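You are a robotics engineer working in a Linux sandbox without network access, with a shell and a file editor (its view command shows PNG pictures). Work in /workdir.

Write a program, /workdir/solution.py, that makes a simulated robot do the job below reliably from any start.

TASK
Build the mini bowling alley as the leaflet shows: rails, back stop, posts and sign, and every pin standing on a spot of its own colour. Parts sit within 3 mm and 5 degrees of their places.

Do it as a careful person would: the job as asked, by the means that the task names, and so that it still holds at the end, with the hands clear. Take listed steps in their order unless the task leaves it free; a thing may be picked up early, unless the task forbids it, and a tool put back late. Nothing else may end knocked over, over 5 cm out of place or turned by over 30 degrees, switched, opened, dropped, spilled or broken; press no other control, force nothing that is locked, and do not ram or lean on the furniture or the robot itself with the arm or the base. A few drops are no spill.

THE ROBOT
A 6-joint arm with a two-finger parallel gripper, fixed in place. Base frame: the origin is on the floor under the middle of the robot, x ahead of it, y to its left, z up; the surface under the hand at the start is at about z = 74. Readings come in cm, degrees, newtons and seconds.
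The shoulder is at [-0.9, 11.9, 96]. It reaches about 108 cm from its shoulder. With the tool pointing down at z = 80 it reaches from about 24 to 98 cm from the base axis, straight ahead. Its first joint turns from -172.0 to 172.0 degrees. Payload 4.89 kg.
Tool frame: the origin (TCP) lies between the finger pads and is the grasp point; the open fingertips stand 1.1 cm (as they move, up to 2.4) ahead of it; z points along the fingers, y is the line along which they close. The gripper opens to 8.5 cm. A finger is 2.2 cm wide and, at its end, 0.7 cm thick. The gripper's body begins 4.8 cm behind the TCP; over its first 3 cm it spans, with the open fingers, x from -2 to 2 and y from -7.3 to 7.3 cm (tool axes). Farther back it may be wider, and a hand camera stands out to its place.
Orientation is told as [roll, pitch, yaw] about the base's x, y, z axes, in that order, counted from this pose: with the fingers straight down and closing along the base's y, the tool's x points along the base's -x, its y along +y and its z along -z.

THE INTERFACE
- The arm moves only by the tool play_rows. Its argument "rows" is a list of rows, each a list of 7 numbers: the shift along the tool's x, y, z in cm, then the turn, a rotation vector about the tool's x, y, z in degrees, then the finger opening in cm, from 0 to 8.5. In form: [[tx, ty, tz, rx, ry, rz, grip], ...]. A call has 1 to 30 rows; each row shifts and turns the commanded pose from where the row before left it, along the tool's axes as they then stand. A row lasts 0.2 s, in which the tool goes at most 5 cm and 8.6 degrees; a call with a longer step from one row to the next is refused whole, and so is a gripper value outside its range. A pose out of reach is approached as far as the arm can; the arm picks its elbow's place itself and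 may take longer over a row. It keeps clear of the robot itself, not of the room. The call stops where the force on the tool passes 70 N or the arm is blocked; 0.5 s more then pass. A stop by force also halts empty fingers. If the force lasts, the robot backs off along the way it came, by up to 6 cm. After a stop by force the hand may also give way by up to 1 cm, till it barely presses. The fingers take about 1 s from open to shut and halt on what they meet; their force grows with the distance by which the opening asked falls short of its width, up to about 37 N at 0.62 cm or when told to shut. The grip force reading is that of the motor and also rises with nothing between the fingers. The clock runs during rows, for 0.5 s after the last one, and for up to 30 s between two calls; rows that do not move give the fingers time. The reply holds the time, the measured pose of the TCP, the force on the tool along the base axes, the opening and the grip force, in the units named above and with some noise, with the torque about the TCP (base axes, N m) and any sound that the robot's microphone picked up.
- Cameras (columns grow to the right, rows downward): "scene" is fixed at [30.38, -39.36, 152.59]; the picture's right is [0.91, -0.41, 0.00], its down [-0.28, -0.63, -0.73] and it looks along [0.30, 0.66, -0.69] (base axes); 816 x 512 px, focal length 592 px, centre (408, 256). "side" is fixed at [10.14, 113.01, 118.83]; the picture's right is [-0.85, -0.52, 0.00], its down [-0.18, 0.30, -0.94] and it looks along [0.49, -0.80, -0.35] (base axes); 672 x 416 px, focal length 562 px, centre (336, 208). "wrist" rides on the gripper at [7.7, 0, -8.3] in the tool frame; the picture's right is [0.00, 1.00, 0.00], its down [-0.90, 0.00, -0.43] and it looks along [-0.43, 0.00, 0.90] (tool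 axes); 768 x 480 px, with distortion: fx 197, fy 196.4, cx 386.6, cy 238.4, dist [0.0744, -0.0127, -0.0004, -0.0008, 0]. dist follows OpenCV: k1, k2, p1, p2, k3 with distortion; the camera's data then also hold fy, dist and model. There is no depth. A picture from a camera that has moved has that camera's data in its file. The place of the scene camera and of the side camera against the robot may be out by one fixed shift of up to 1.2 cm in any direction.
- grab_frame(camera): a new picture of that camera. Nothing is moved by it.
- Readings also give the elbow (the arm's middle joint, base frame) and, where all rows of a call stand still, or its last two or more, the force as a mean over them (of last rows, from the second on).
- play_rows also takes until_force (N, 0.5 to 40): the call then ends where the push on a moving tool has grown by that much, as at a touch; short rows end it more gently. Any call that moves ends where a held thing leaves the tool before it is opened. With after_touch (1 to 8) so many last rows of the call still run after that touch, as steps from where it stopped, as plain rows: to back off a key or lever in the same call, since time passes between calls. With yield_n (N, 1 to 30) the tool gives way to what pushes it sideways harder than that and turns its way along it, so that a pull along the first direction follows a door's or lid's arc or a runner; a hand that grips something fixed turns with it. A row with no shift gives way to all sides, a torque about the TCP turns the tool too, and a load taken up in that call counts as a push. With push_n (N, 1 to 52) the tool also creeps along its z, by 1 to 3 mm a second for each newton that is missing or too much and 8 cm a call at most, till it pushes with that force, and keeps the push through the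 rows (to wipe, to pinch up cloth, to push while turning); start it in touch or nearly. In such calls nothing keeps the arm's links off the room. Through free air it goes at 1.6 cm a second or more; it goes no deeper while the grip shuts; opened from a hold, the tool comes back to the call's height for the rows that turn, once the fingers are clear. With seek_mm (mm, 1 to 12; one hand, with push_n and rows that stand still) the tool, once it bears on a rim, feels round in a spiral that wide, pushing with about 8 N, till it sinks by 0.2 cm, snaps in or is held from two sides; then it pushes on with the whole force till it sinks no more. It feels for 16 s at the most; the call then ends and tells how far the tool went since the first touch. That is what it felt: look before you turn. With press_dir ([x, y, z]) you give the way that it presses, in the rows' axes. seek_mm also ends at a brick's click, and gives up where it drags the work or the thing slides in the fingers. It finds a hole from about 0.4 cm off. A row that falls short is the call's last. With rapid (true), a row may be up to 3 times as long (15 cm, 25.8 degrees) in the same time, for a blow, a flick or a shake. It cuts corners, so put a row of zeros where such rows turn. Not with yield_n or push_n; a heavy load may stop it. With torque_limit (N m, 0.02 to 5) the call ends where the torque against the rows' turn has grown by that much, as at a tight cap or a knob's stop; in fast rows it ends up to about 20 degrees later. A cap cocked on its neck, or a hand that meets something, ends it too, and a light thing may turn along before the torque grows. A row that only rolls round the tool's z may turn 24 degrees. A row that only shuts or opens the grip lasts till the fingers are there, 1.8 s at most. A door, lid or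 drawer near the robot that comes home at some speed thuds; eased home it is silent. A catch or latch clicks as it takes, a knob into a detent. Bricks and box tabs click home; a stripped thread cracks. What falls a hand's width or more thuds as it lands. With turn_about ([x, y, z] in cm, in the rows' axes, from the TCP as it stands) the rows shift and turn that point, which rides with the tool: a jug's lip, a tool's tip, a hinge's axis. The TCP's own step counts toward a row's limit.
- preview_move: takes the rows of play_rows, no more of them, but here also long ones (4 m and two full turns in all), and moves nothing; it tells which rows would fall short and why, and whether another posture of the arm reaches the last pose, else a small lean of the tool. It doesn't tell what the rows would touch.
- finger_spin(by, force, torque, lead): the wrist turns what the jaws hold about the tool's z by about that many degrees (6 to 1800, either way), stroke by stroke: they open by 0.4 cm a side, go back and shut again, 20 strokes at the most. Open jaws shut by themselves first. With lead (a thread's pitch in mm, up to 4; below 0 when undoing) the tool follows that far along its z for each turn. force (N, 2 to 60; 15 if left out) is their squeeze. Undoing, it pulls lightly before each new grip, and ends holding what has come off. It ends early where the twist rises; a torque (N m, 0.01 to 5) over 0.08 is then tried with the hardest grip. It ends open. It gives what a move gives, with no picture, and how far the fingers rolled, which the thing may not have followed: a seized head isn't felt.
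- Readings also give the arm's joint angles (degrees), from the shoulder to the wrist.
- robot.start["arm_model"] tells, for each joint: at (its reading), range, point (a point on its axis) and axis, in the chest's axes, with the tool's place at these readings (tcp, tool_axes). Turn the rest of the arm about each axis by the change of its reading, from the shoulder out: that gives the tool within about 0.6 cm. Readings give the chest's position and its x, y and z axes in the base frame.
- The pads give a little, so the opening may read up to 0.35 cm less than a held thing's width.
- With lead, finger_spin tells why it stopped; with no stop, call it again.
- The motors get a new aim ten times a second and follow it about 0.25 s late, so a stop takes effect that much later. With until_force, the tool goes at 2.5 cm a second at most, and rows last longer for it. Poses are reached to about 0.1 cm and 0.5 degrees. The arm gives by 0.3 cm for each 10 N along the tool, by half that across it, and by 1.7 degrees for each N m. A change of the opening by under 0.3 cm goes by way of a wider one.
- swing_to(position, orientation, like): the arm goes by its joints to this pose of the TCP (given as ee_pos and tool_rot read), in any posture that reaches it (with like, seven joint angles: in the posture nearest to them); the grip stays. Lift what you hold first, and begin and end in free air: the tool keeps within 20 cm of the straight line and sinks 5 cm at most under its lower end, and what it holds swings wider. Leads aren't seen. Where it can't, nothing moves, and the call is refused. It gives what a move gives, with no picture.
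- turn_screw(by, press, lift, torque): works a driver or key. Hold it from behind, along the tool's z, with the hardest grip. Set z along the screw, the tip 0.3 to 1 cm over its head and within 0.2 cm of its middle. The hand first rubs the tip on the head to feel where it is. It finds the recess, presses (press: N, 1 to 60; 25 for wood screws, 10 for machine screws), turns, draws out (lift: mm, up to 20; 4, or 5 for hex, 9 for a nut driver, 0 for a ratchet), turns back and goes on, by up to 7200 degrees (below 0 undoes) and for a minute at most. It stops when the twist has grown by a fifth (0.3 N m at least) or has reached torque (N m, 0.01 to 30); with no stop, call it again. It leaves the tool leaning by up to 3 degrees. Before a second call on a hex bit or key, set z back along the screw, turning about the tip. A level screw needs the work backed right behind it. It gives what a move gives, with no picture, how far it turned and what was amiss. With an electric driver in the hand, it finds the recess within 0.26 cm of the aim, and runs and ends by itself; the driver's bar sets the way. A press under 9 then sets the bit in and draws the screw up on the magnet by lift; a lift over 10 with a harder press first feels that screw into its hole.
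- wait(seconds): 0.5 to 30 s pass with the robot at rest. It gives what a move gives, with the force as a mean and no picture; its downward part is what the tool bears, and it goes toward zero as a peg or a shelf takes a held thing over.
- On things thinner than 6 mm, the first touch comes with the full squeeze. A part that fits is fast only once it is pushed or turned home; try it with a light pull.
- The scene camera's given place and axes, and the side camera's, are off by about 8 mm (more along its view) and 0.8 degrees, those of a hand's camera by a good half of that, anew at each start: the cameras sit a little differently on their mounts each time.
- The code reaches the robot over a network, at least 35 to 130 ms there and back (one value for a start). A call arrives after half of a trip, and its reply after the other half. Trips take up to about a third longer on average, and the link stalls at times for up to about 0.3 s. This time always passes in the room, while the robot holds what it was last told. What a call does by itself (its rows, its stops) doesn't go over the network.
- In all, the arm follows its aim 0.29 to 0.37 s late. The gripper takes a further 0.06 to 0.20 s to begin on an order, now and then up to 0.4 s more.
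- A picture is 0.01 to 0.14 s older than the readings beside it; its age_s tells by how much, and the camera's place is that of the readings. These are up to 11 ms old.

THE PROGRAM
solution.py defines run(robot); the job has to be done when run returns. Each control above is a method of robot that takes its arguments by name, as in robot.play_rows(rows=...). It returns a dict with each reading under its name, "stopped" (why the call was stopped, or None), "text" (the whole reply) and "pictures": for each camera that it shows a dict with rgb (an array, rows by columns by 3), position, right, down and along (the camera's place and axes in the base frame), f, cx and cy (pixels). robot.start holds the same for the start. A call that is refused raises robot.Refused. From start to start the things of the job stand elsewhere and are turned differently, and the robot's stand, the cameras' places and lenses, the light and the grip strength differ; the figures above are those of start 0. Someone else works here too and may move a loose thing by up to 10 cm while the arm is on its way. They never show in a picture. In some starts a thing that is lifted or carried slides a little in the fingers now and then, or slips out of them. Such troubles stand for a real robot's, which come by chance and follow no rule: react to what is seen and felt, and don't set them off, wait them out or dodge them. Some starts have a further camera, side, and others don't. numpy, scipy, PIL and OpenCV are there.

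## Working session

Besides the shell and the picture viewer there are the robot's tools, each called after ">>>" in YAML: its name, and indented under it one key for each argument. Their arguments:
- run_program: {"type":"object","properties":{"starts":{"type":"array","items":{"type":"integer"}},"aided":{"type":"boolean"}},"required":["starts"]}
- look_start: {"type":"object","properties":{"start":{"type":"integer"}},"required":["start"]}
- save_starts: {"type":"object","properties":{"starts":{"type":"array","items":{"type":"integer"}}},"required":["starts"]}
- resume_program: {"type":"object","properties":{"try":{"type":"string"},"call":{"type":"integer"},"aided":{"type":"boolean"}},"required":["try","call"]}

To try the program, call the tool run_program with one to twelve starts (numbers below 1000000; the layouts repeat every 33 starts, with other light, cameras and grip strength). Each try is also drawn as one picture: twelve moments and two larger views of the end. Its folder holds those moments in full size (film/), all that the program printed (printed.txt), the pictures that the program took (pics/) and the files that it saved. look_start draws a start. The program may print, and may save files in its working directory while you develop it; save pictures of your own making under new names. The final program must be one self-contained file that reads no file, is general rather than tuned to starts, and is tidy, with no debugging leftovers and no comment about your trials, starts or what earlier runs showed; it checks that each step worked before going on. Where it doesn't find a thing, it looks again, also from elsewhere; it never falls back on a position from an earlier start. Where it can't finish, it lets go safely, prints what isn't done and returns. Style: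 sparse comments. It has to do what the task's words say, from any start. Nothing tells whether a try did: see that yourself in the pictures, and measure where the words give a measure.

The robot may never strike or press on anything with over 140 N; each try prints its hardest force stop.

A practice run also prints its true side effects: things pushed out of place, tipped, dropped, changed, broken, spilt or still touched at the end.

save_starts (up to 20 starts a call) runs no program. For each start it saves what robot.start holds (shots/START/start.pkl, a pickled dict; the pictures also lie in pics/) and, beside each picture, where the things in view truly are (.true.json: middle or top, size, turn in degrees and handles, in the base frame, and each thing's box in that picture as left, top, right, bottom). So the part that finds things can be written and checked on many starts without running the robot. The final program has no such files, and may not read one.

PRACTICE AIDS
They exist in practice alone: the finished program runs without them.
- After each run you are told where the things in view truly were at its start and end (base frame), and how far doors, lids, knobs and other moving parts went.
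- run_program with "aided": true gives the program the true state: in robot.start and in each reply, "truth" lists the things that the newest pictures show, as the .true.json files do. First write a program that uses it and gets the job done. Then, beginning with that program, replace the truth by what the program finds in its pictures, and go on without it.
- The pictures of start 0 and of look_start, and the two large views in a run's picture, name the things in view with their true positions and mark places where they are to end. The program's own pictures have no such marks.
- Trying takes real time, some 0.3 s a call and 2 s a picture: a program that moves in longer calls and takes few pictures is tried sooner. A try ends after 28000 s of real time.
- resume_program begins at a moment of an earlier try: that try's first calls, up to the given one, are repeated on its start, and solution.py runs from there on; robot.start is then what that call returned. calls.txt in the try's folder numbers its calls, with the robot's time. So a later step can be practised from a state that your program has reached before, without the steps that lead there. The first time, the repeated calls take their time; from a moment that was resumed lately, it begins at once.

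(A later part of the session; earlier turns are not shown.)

View /workdir/v/a.png

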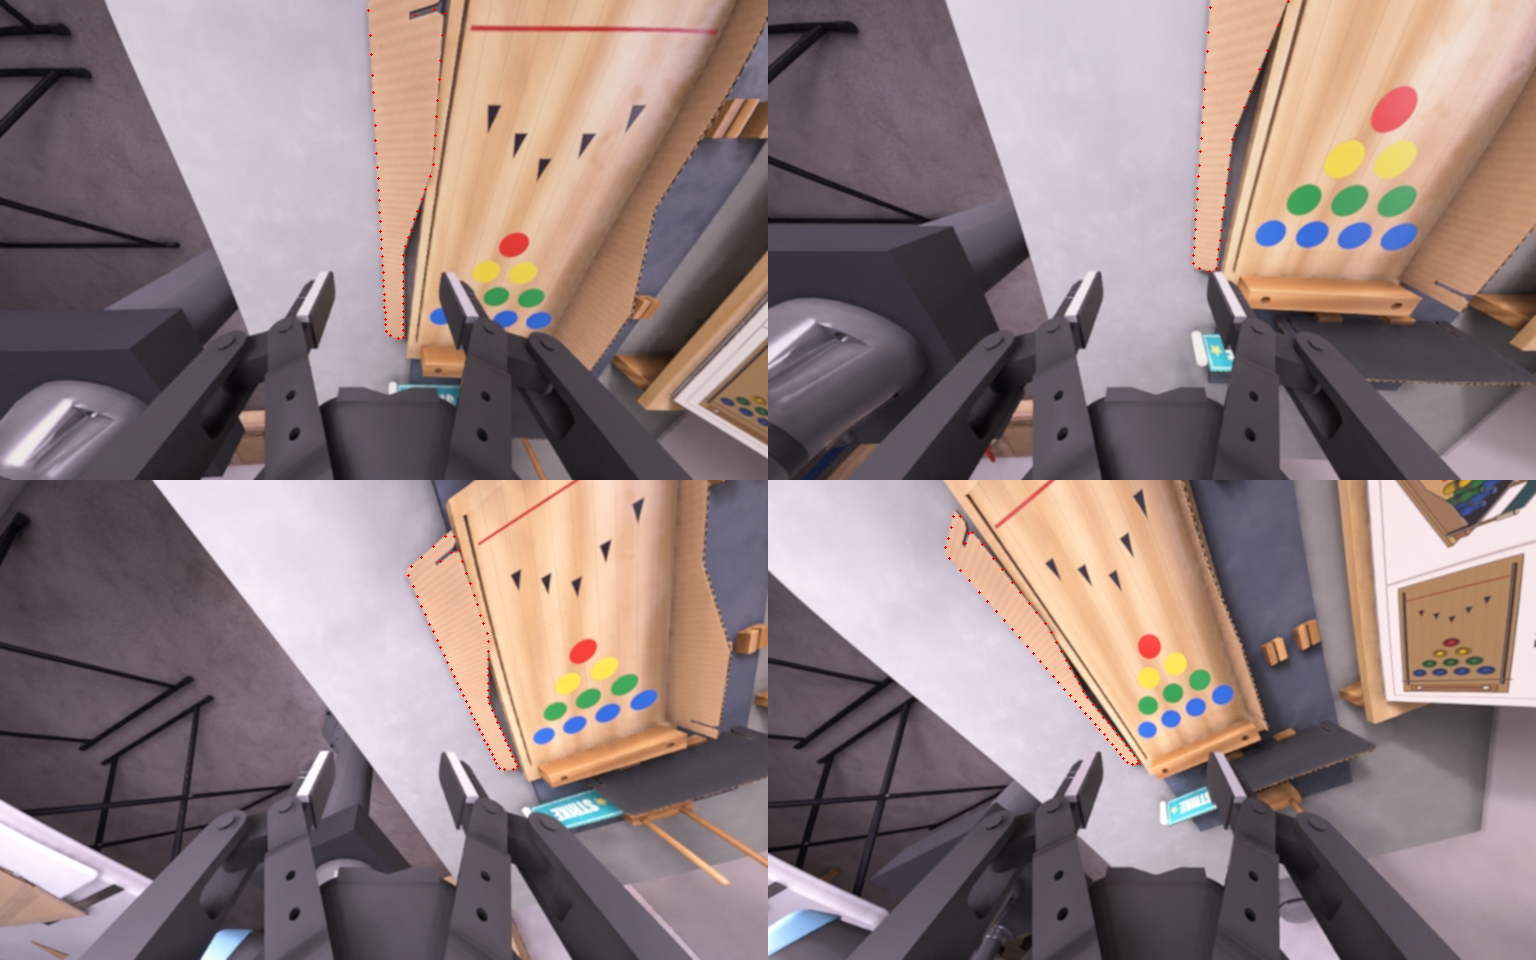

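```bash
cd /workdir && wc -l p/*.py && cat p/10_base.py p/20_arm.py
```

```text
   319 p/10_base.py
   153 p/20_arm.py
    79 p/30_lane.py
   483 p/40_parts.py
   243 p/50_find.py
   130 p/60_room.py
   623 p/70_job.py
  2030 total
"""Builds the mini bowling alley: rails, back stop, posts, sign, then the pins from the rear row to the front.

Lengths are in cm and angles in degrees. The lane's frame lies in the middle of the board's face, with y toward the
foul line and z up.
"""
import itertools
from collections import namedtuple

import cv2
import numpy as np
from scipy.ndimage import find_objects, label, uniform_filter1d
from scipy.optimize import least_squares
from scipy.spatial.transform import Rotation

X, Y, Z = np.eye(3)
TABLE, MAT = 74.0, 74.9
ROWS = ('blue', 'green', 'yellow', 'red')


class Trouble(Exception):
    """A step that could not be done."""


# ---------------------------------------------------------------- geometry

def unit(v):
    v = np.asarray(v, float)
    return v / np.maximum(np.linalg.norm(v, axis=-1, keepdims=True), 1e-9)


def norm(v):
    return np.linalg.norm(v, axis=-1)


def turn(rotvec):
    return Rotation.from_rotvec(np.array(rotvec, float), degrees=True).as_matrix()


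def rotvec_of(R):
    return Rotation.from_matrix(R).as_rotvec(degrees=True)


def heading(angle):
    a = np.radians(angle)
    return np.stack([np.cos(a), np.sin(a), np.zeros_like(a)], -1)


def bearing(v):
    return np.degrees(np.arctan2(v[..., 1], v[..., 0]))


def angle_between(a, b):
    return np.degrees(np.arccos(np.clip(unit(a) @ unit(b), -1, 1)))


def wrapped(angle):
    return (angle + 180) % 360 - 180


def axes(z, x):
    """The rotation with this z axis whose x axis is nearest to x."""
    z = unit(z)
    y = unit(np.cross(z, x))
    return np.stack([np.cross(y, z), y, z], -1)


def swing(a, b):
    """The shortest rotation vector that takes direction a to b."""
    return unit(np.cross(a, b)) * angle_between(a, b)


def grid(*ranges):
    return np.stack(np.meshgrid(*ranges, indexing='ij'), -1)


class Pose:
    def __init__(self, p=(0, 0, 0), R=np.eye(3)):
        self.p, self.R = np.array(p, float), np.array(R, float)
        self.x, self.y, self.z = self.R.T

    def __matmul__(self, other):
        return Pose(self.at(other.p), self.R @ other.R)

    def at(self, local):
        return self.p + np.asarray(local, float) @ self.R.T

    def local(self, world):
        return (np.asarray(world, float) - self.p) @ self.R

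    def inverse(self):
        return Pose(-self.p @ self.R, self.R.T)

    def moved(self, shift):
        return Pose(self.p + shift, self.R)

    def varied(self, v):
        return self @ Pose(v[:3], turn(v[3:6]))


# ---------------------------------------------------------------- pictures

def strength(chroma, colour):
    """How strongly each pixel has this colour: about 1 on the paint itself, about 0 or less elsewhere."""
    u, v = chroma[..., 0], chroma[..., 1]
    if colour == 'red':
        return u - np.abs(v)
    if colour == 'yellow':
        return 1.3 * -v - 4 * np.maximum(u + 0.15 * v, 0) - 1.6 * np.maximum(-u - 0.1, 0)
    if colour == 'green':
        return 1.5 * np.minimum(-u, -v)
    if colour == 'blue':
        return 1.5 * np.minimum(-u, v)
    if colour == 'teal':
        return -u - 2 * np.abs(v)
    return 2.5 * np.minimum(u, -v) - 2.5 * np.maximum(np.abs(u + v) - 0.3, 0)


def paint(chroma, colour):
    return np.clip((strength(chroma, colour) - 0.25) / 0.3, 0, 1)


def open_to(chroma, colour):
    """Where no paint of another colour may hide a thing of this colour."""
    return 1 - np.max([paint(chroma, other) for other in ROWS if other != colour], 0)


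def tones(rgb):
    """Brightness and two hues, scaled so that a faint change of hue counts."""
    red, green, blue = np.moveaxis(np.log(rgb + 12), -1, 0)
    return np.stack([(red + green + blue) / 3, red - blue, 2 * (red + blue - 2 * green)], -1)


class View:
    """A picture with its lens and its place."""

    def __init__(self, picture):
        self.rgb = picture['rgb'].astype(np.float32)
        R = np.array([picture['right'], picture['down'], picture['along']], float).T
        self.pose = Pose(picture['position'], Rotation.from_matrix(R).as_matrix())
        self.focal = np.array([picture['f'], picture.get('fy', picture['f'])], float)
        self.centre = np.array([picture['cx'], picture['cy']], float)
        self.dist = np.array(picture.get('dist', np.zeros(5)), float)
        self.clear = np.zeros(self.rgb.shape[:2], np.float32)
        self.clear[3:-3, 3:-3] = 1
        self.tool = None
        self._chroma = None

    def pixel(self, points):
        q = self.pose.local(points)
        depth = np.maximum(q[..., 2], 1e-2)
        x, y = q[..., 0] / depth, q[..., 1] / depth
        k1, k2, p1, p2, k3 = self.dist
        r2 = np.minimum(x * x + y * y, 5.0)
        gain = 1 + r2 * (k1 + r2 * (k2 + r2 * k3))
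        xy = np.clip(x * y, -5, 5)
        return np.stack([x * gain + 2 * p1 * xy + p2 * (r2 + 2 * np.minimum(x * x, 5)),
                         y * gain + 2 * p2 * xy + p1 * (r2 + 2 * np.minimum(y * y, 5))], -1) * self.focal + self.centre

    def ray(self, pixels):
        pixels = np.asarray(pixels, float)
        K = np.array([[self.focal[0], 0, self.centre[0]], [0, self.focal[1], self.centre[1]], [0, 0, 1]])
        flat = cv2.undistortPointsIter(pixels.reshape(-1, 1, 2), K, self.dist, None, None, (3, 30, 1e-7))
        flat = flat.reshape(pixels.shape)
        return unit(np.concatenate([flat, np.ones_like(flat[..., :1])], -1)) @ self.pose.R.T

    def sample(self, image, points):
        return sample(image, self.pixel(points))

    def sees(self, points):
        return self.sample(self.clear, points) > 0.99

    @property
    def chroma(self):
        """Log ratios of red and of blue to green, with the colour cast taken out."""
        if self._chroma is None:
            f = np.log(cv2.GaussianBlur(self.rgb, (0, 0), 0.7) + 4)
            c = f[..., [0, 2]] - f[..., [1]]
            pale = (self.clear > 0) & (f[..., 1] > 4.2) & (np.abs(c[..., 0] - c[..., 1] + 0.03) < 0.22) \
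                & (np.abs(c).max(-1) < 0.3)
            self._chroma = c - (np.median(c[pale], 0) if pale.sum() > 500 else np.float32(0.07))
        return self._chroma

    def paint(self, colour, points):
        return paint(self.sample(self.chroma, points), colour)

    def speckle(self):
        """Marks fine two-way texture, such as the flutes in a cardboard edge."""
        corners = np.sqrt(np.abs(cv2.cornerMinEigenVal(cv2.GaussianBlur(np.log(self.rgb[..., 0] + 12), (0, 0), 0.5), 5)))
        floor = 2 * np.median(corners)
        return np.clip((corners - floor) / (floor + 0.03), 0, 1)

    def lines(self, direction):
        """Marks edges that run along this direction in space, faint ones too."""
        rays = self.pose.p + self.ray(grid(*(np.linspace(0, side - 1, 25) for side in self.clear.shape))[..., ::-1])
        run = cv2.resize(unit(self.pixel(rays + 1e-3 * direction) - self.pixel(rays)).astype(np.float32), self.clear.shape[::-1])
        right, down = np.gradient(cv2.GaussianBlur(tones(self.rgb), (0, 0), 1.0), axis=(1, 0))
        along, total = (cv2.GaussianBlur(energy.sum(-1), (0, 0), 1.0)
                        for energy in ((right * run[..., :1] + down * run[..., 1:]) ** 2, right ** 2 + down ** 2))
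        return np.maximum(total - 2 * along, 0) / (total + 6 * np.median(total))

    def straight_map(self):
        """For each pixel of a picture without distortion, its place in this one."""
        rows, columns = self.clear.shape
        flat = (grid(np.arange(rows), np.arange(columns))[..., ::-1] - self.centre) / self.focal
        return self.pixel(self.pose.at(np.dstack([flat, np.ones((rows, columns))]))).astype(np.float32)


class Volume:
    """The mean, over the views that see it, of some picture's value at each cell over a patch of the table."""
    CELL = 0.4

    def __init__(self, views, value, frame, size, weight=lambda view: view.clear):
        self.frame = frame.moved(-frame.R @ [size[0] / 2, size[1] / 2, 0] - frame.p[2] * Z)
        self.shape = tuple(int(side / self.CELL) for side in size)
        straight = views[0].straight_map()
        self.images = [(view, cv2.remap(np.dstack([value(view) * trust, trust]), straight, None, cv2.INTER_LINEAR))
                       for view, trust in zip(views, map(weight, views))]
        self.levels, self.quorum = {}, min(2.5, 0.7 * len(views))

    def level(self, z):
        key = int(round(z / self.CELL))
        if key not in self.levels:
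            total = np.zeros(self.shape + (2,), np.float32)
            for view, image in self.images:
                H = view.pose.R.T @ np.c_[self.frame.y * self.CELL, self.frame.x * self.CELL,
                                          self.frame.at(key * self.CELL * Z) - view.pose.p]
                if view.pose.p[2] > z + 3:
                    H[:2] = H[:2] * view.focal[:, None] + view.centre[:, None] * H[2]
                    total += cv2.warpPerspective(image, H, self.shape[::-1], flags=cv2.INTER_LINEAR | cv2.WARP_INVERSE_MAP)
            self.levels[key] = total[..., 0] / np.maximum(total[..., 1], self.quorum)
        return self.levels[key]

    def search(self, points, weights, angles, heights, least, apart=2.0):
        """Yields (score, pose) where the weighted points of a model score at least `least`, the best first."""
        pad = int(norm(points[:, :2]).max() / self.CELL) + 2
        poses = [Pose(height * Z, turn(angle * Z)) for height in heights for angle in angles]
        padded, best, which = {}, np.full(self.shape, -1, np.float32), np.zeros(self.shape, int)
        for index, pose in enumerate(poses):
            score = np.zeros(self.shape, np.float32)
            for (i, j, k), weight in zip(np.round(pose.at(points) / self.CELL).astype(int) + [pad, pad, 0], weights):
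                if k not in padded:
                    padded[k] = np.pad(self.level(k * self.CELL), pad)
                score = cv2.scaleAdd(padded[k][i:i + self.shape[0], j:j + self.shape[1]], float(weight), score)
            which[score > best] = index
            best = np.maximum(best, score)
        while best.max() >= least:
            cell = peak(best)
            pose = poses[which[cell]].moved(np.r_[cell, 0] * self.CELL)
            yield float(best[cell]), self.frame @ pose
            for x, y, _ in np.round(pose.at(np.r_[points[weights > 0], [[0, 0, 0]]]) / self.CELL).astype(int):
                cv2.circle(best, (int(y), int(x)), int(apart / self.CELL), -1, -1)


def nearest_views(views, point, count=6):
    near = [view for view in views if view.sees(point) and norm(view.pose.p - point) < 50]
    return sorted(near, key=lambda view: norm(view.pose.p - point))[:count]


def sample(image, pixels):
    flat = np.clip(pixels, -1e4, 1e4).reshape(-1, 2).astype(np.float32)
    padded = np.zeros(((len(flat) // 1024 + 1) * 1024, 2), np.float32)
    padded[:len(flat)] = flat
    values = cv2.remap(image, padded.reshape(-1, 1024, 2), None, cv2.INTER_LINEAR)
    return values.reshape(-1, *image.shape[2:])[:len(flat)].reshape(pixels.shape[:-1] + image.shape[2:])


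def disc(radius):
    r = int(np.ceil(radius))
    return (norm(grid(np.arange(-r, r + 1), np.arange(-r, r + 1))) <= radius).astype(np.float32)


def shifted(image, by):
    """The image as seen from cells that lie `by` farther on."""
    return cv2.warpAffine(image, np.float32([[1, 0, -by[1]], [0, 1, -by[0]]]), image.shape[1::-1])


def peak(scores):
    return np.unravel_index(np.argmax(scores), scores.shape)


def robust_solve(design, target, scale, prior, start):
    """Least squares that shrugs off outliers; `prior` is how far each unknown, begun at `start`, may stray."""
    weight = np.ones(len(target))
    for spread in scale * np.array([4, 2, 1, 1]):
        A = np.r_[design * weight[:, None] / scale, np.diag(1 / np.asarray(prior, float))]
        v = np.linalg.lstsq(A, np.r_[target * weight / scale, -np.asarray(start) / prior], rcond=None)[0]
        weight = 1 / np.sqrt(1 + ((design @ v - target) / spread) ** 2)
    return v, np.abs(design @ v - target)


def meet(origins, rays):
    """The point nearest to these rays, and its distance from each."""
    across = np.eye(3) - rays[:, :, None] * rays[:, None, :]
    point = np.linalg.lstsq(across.sum(0), np.einsum('nij,nj->i', across, origins), rcond=None)[0]
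    return point, norm(np.cross(point - origins, rays))


def find_circle(view, centre, radius, spans, least=0.7, slack=0.1):
    """The middle of a level disc near `centre`, at the same height, or None."""
    ring = heading(np.arange(0, 360, 7.5))
    design = np.c_[ring[:, :2], np.ones(len(ring))]
    centre = np.array(centre, float)
    for span in spans:
        radii = np.linspace(radius - span, radius + span, 31)
        pixels = view.pixel(centre + ring[:, None] * radii[:, None])
        if sample(view.clear, pixels).min() < 0.99:
            return None
        colours = sample(view.rgb, pixels)
        inner, outer = np.median(colours[:, :4].mean(1), 0), colours[:, -4:].mean(1, keepdims=True)
        contrast = norm(inner - outer)
        inside = np.clip(((colours - outer) * (inner - outer)).sum(-1) / (contrast ** 2 + 1), -0.1, 1.1)
        edge = radii[0] + (inside.sum(1) - 0.5) * (radii[1] - radii[0])
        weight = usable = (contrast[:, 0] > 18).astype(float)
        for _ in range(5):
            fit = np.linalg.lstsq(np.r_[design * weight[:, None], [Z]], np.r_[edge * weight, radius], rcond=None)[0]
            miss = np.abs(design @ fit - edge)
            weight = usable / np.sqrt(1 + (miss / 0.03) ** 2)
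        centre[:2] += fit[:2]
    return centre if np.mean(usable * (miss < 0.07)) > least and abs(fit[2] - radius) < slack else None


# ---------------------------------------------------------------- the arm

FINGER_BALLS = 22
PAD = np.array([0, 0, 1.0])


def fingertip(opening):
    """How far the fingertips stand ahead of the TCP."""
    return np.interp(opening, [0, 2, 4, 6, 7.5, 8.5], [2.4, 2.4, 2.25, 1.9, 1.5, 1.1])


def hand_balls(opening):
    """The hand as balls (x, y, z, radius) in the tool's frame; the fingers come first."""
    half, tip = opening / 2, fingertip(opening)
    balls = []
    for side in (-1, 1):
        balls += [(x, side * (half + 0.35), tip - 0.35, 0.35) for x in (-0.75, 0, 0.75)]
        balls += [(x, side * (half + 0.55), tip - z, 0.55) for x in (-0.6, 0.6) for z in (1.1, 1.9, 2.7, 3.5)]
    for side in (-1, 1):
        balls += [(x, side * (half + 1.9), tip - z, 1.15) for x in (-0.6, 0.6) for z in (4.6, 5.9)]
        balls += [(x, side * y, z, 1.5) for x in (-0.5, 0.5) for y in (2.6, 4.8 + half / 4) for z in (-6.0, -7.8)]
    balls += [(0, y, -6.8, 2.0) for y in (-1.5, 1.5)]
    balls += [(0, 0, z, 4.2) for z in (-11, -14, -17, -20)]
    balls += [(x, y, -8.6, 1.9) for x in (5.2, 7.8) for y in (-1.2, 1.2)]
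    balls += [(-4.3, y, -8.4, 1.8) for y in (-1, 1)]
    return np.array(balls, float)


class Kinematics:
    """Closed-form reach of the six-joint arm, with its sizes taken from the arm's model."""

    def __init__(self, start):
        model = start['arm_model']
        chest = Pose(start['chest position'], np.array(start['chest axes']).T)
        base, shoulder, _, elbow, wrist, _, flange = chest.at(model['point'])
        side, down = np.array(model['axis'])[[1, 6]] @ chest.R.T
        tcp = chest.at(model['tcp'])
        self.base = np.r_[base[:2], shoulder[2]]
        self.length = (tcp - wrist) @ down
        centre = tcp - self.length * down
        self.lateral = (centre - base) @ side
        self.link = norm(np.cross(centre - wrist, side))
        upper, lower = norm(np.cross(elbow - shoulder, side)), norm(np.cross(wrist - elbow, side))
        self.span = 25.0, upper + lower - 1.0
        self.roll_zero = 0.0
        self.roll_zero = model['at'][6] - self.solve(tcp, chest.R @ np.array(model['tool_axes']).T)[2]
        self.roll_limit = model['range'][6][1] - 4

    def solve(self, p, R):
        """Reach to spare, the first and the last joint's angles, and the two wrist housings' places."""
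        z, y = R[..., 2], R[..., 1]
        centre = p - self.length * z
        out = centre - self.base
        first = bearing(out) - np.degrees(np.arcsin(np.minimum(self.lateral / norm(out[..., :2]), 1)))
        side = heading(first + 90)
        link = unit(np.cross(z, side))
        housing = centre - self.link * link
        stretch = norm(np.cross(housing - self.base, side))
        spare = np.minimum(self.span[1] - stretch, stretch - self.span[0])
        spare = np.minimum(spare, 40 * (0.88 - np.abs((z * side).sum(-1))))
        roll = np.degrees(np.arctan2((y * link).sum(-1), (y * np.cross(link, z)).sum(-1)))
        return spare, first, wrapped(roll + self.roll_zero), np.stack([centre, housing, housing - 9 * side], -2)

    def spare(self, p, R):
        spare, _, roll, _ = self.solve(p, R)
        return np.minimum(spare, (self.roll_limit - np.abs(roll)) / 2)

    def between(self, a, b, count):
        """Poses from a to b, turning the way that keeps the last joint within its range."""
        lean = swing(a.z, b.z)
        twist = rotvec_of((turn(lean) @ a.R).T @ b.R)[2]
        (_, first_a, roll_a, _), (_, first_b, roll_b, _) = self.solve(a.p, a.R), self.solve(b.p, b.R)
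        twist += 360 * np.round((roll_b - roll_a - wrapped(first_b - first_a) - twist) / 360)
        t = np.linspace(0, 1, count + 1)[1:, None]
        return a.p + t * (b.p - a.p), turn(t * lean) @ a.R @ turn(t * twist * Z), norm(lean) + abs(twist)


class Arm:
    def __init__(self, robot):
        self.robot = robot
        self.kin = Kinematics(robot.start)
        self.read(robot.start)
        self.aim, self.checks, self.grip = self.pose, 1, min(self.opening, 8.5)
        self.mount = self.pose.inverse() @ View(robot.start['pictures']['wrist']).pose

    def read(self, reply):
        R = Rotation.from_euler('xyz', reply['tool_rot'], degrees=True).as_matrix() @ np.diag([-1.0, 1.0, -1.0])
        self.pose = Pose(reply['ee_pos'], R)
        self.opening, self.force = reply['opening'], np.array(reply['ft_force'])
        self.stopped = reply.get('stopped')

    def play(self, rows, **options):
        rows = [[*map(float, row), float(self.grip)] for row in rows]
        self.read(self.robot.play_rows(rows=rows, **options))

    def move(self, *goals, step=3.0, force=None):
        """Goes straight through these poses. Returns False where a touch or a stop ended the move."""
        rows, at = [], self.aim
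        for goal in goals:
            sweep = self.kin.between(at, goal, 1)[2]
            count = int(max(norm(goal.p - at.p) / step, sweep / min(7.0, 4 * step))) + 1
            for p, R in zip(*self.kin.between(at, goal, count)[:2]):
                rows.append((np.r_[at.local(p), rotvec_of(at.R.T @ R)], Pose(p, R)))
                at = rows[-1][1]
            rows += [] if force else [(np.zeros(6), at)]
        for i in range(0, len(rows), 30):
            part = rows[i:i + 30]
            self.play([row for row, _ in part], **({'until_force': force} if force else {}))
            if self.stopped:
                self.aim = self.stop_place([self.aim] + [pose for _, pose in part]) if force else self.pose
                self.checks = min(self.checks, 3 if force else 0)
                return False
            self.aim = part[-1][1]
        if not force:
            self.settle_aim()
        return True

    def stop_place(self, way):
        places = []
        for a, b in zip(way, way[1:]):
            along = unit(b.p - a.p)
            places.append(a.moved(along * np.clip((self.pose.p - a.p) @ along, -0.5, norm(b.p - a.p))))
        return min(places, key=lambda place: norm(place.p - self.pose.p))

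    def settle_aim(self):
        """Draws the pose taken for commanded toward the measured one, which scatters about it."""
        off = np.r_[self.aim.local(self.pose.p), rotvec_of(self.aim.R.T @ self.pose.R)]
        self.checks = 1 if norm(off[:3]) > 0.45 or norm(off[3:]) > 1.0 else min(self.checks + 1, 6)
        self.aim = self.aim.varied(off / self.checks)

    def feel_for_gap(self, push, width):
        self.play(np.zeros((5, 6)), push_n=push, seek_mm=width, press_dir=(-Z @ self.aim.R).tolist())
        self.aim, self.checks = self.pose, 0

    def hand(self, opening):
        self.grip = opening
        self.play(np.zeros((1, 6)))

    def picture(self):
        view = View(self.robot.grab_frame(camera='wrist')['pictures']['wrist'])
        view.tool, view.pose = self.pose, self.pose @ self.mount
        half, tip = self.opening / 2, fingertip(self.opening)
        for side in (-1, 1):
            finger = [(x, side * (half + y), z) for x in (-1.4, 1.4) for y in (-0.3, 1.4) for z in (tip + 0.3, -2)]
            links = [(1.6, side * (half + y), z) for y in (-0.5, 3.6) for z in (tip - 3.6, tip - 5)]
            links += [(x, side * y, -6) for x in (-1, 2.4) for y in (0.5, 8)]
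            palm = [(x, side * y, z) for x, z in ((-1, -4.6), (2.2, -4.6), (3, -9)) for y in (0, 8)]
            for corners in (finger, links, palm):
                outline = cv2.convexHull(view.pixel(self.pose.at(corners)).astype(np.int32))
                cv2.fillConvexPoly(view.clear, outline, 0)
        return view
```

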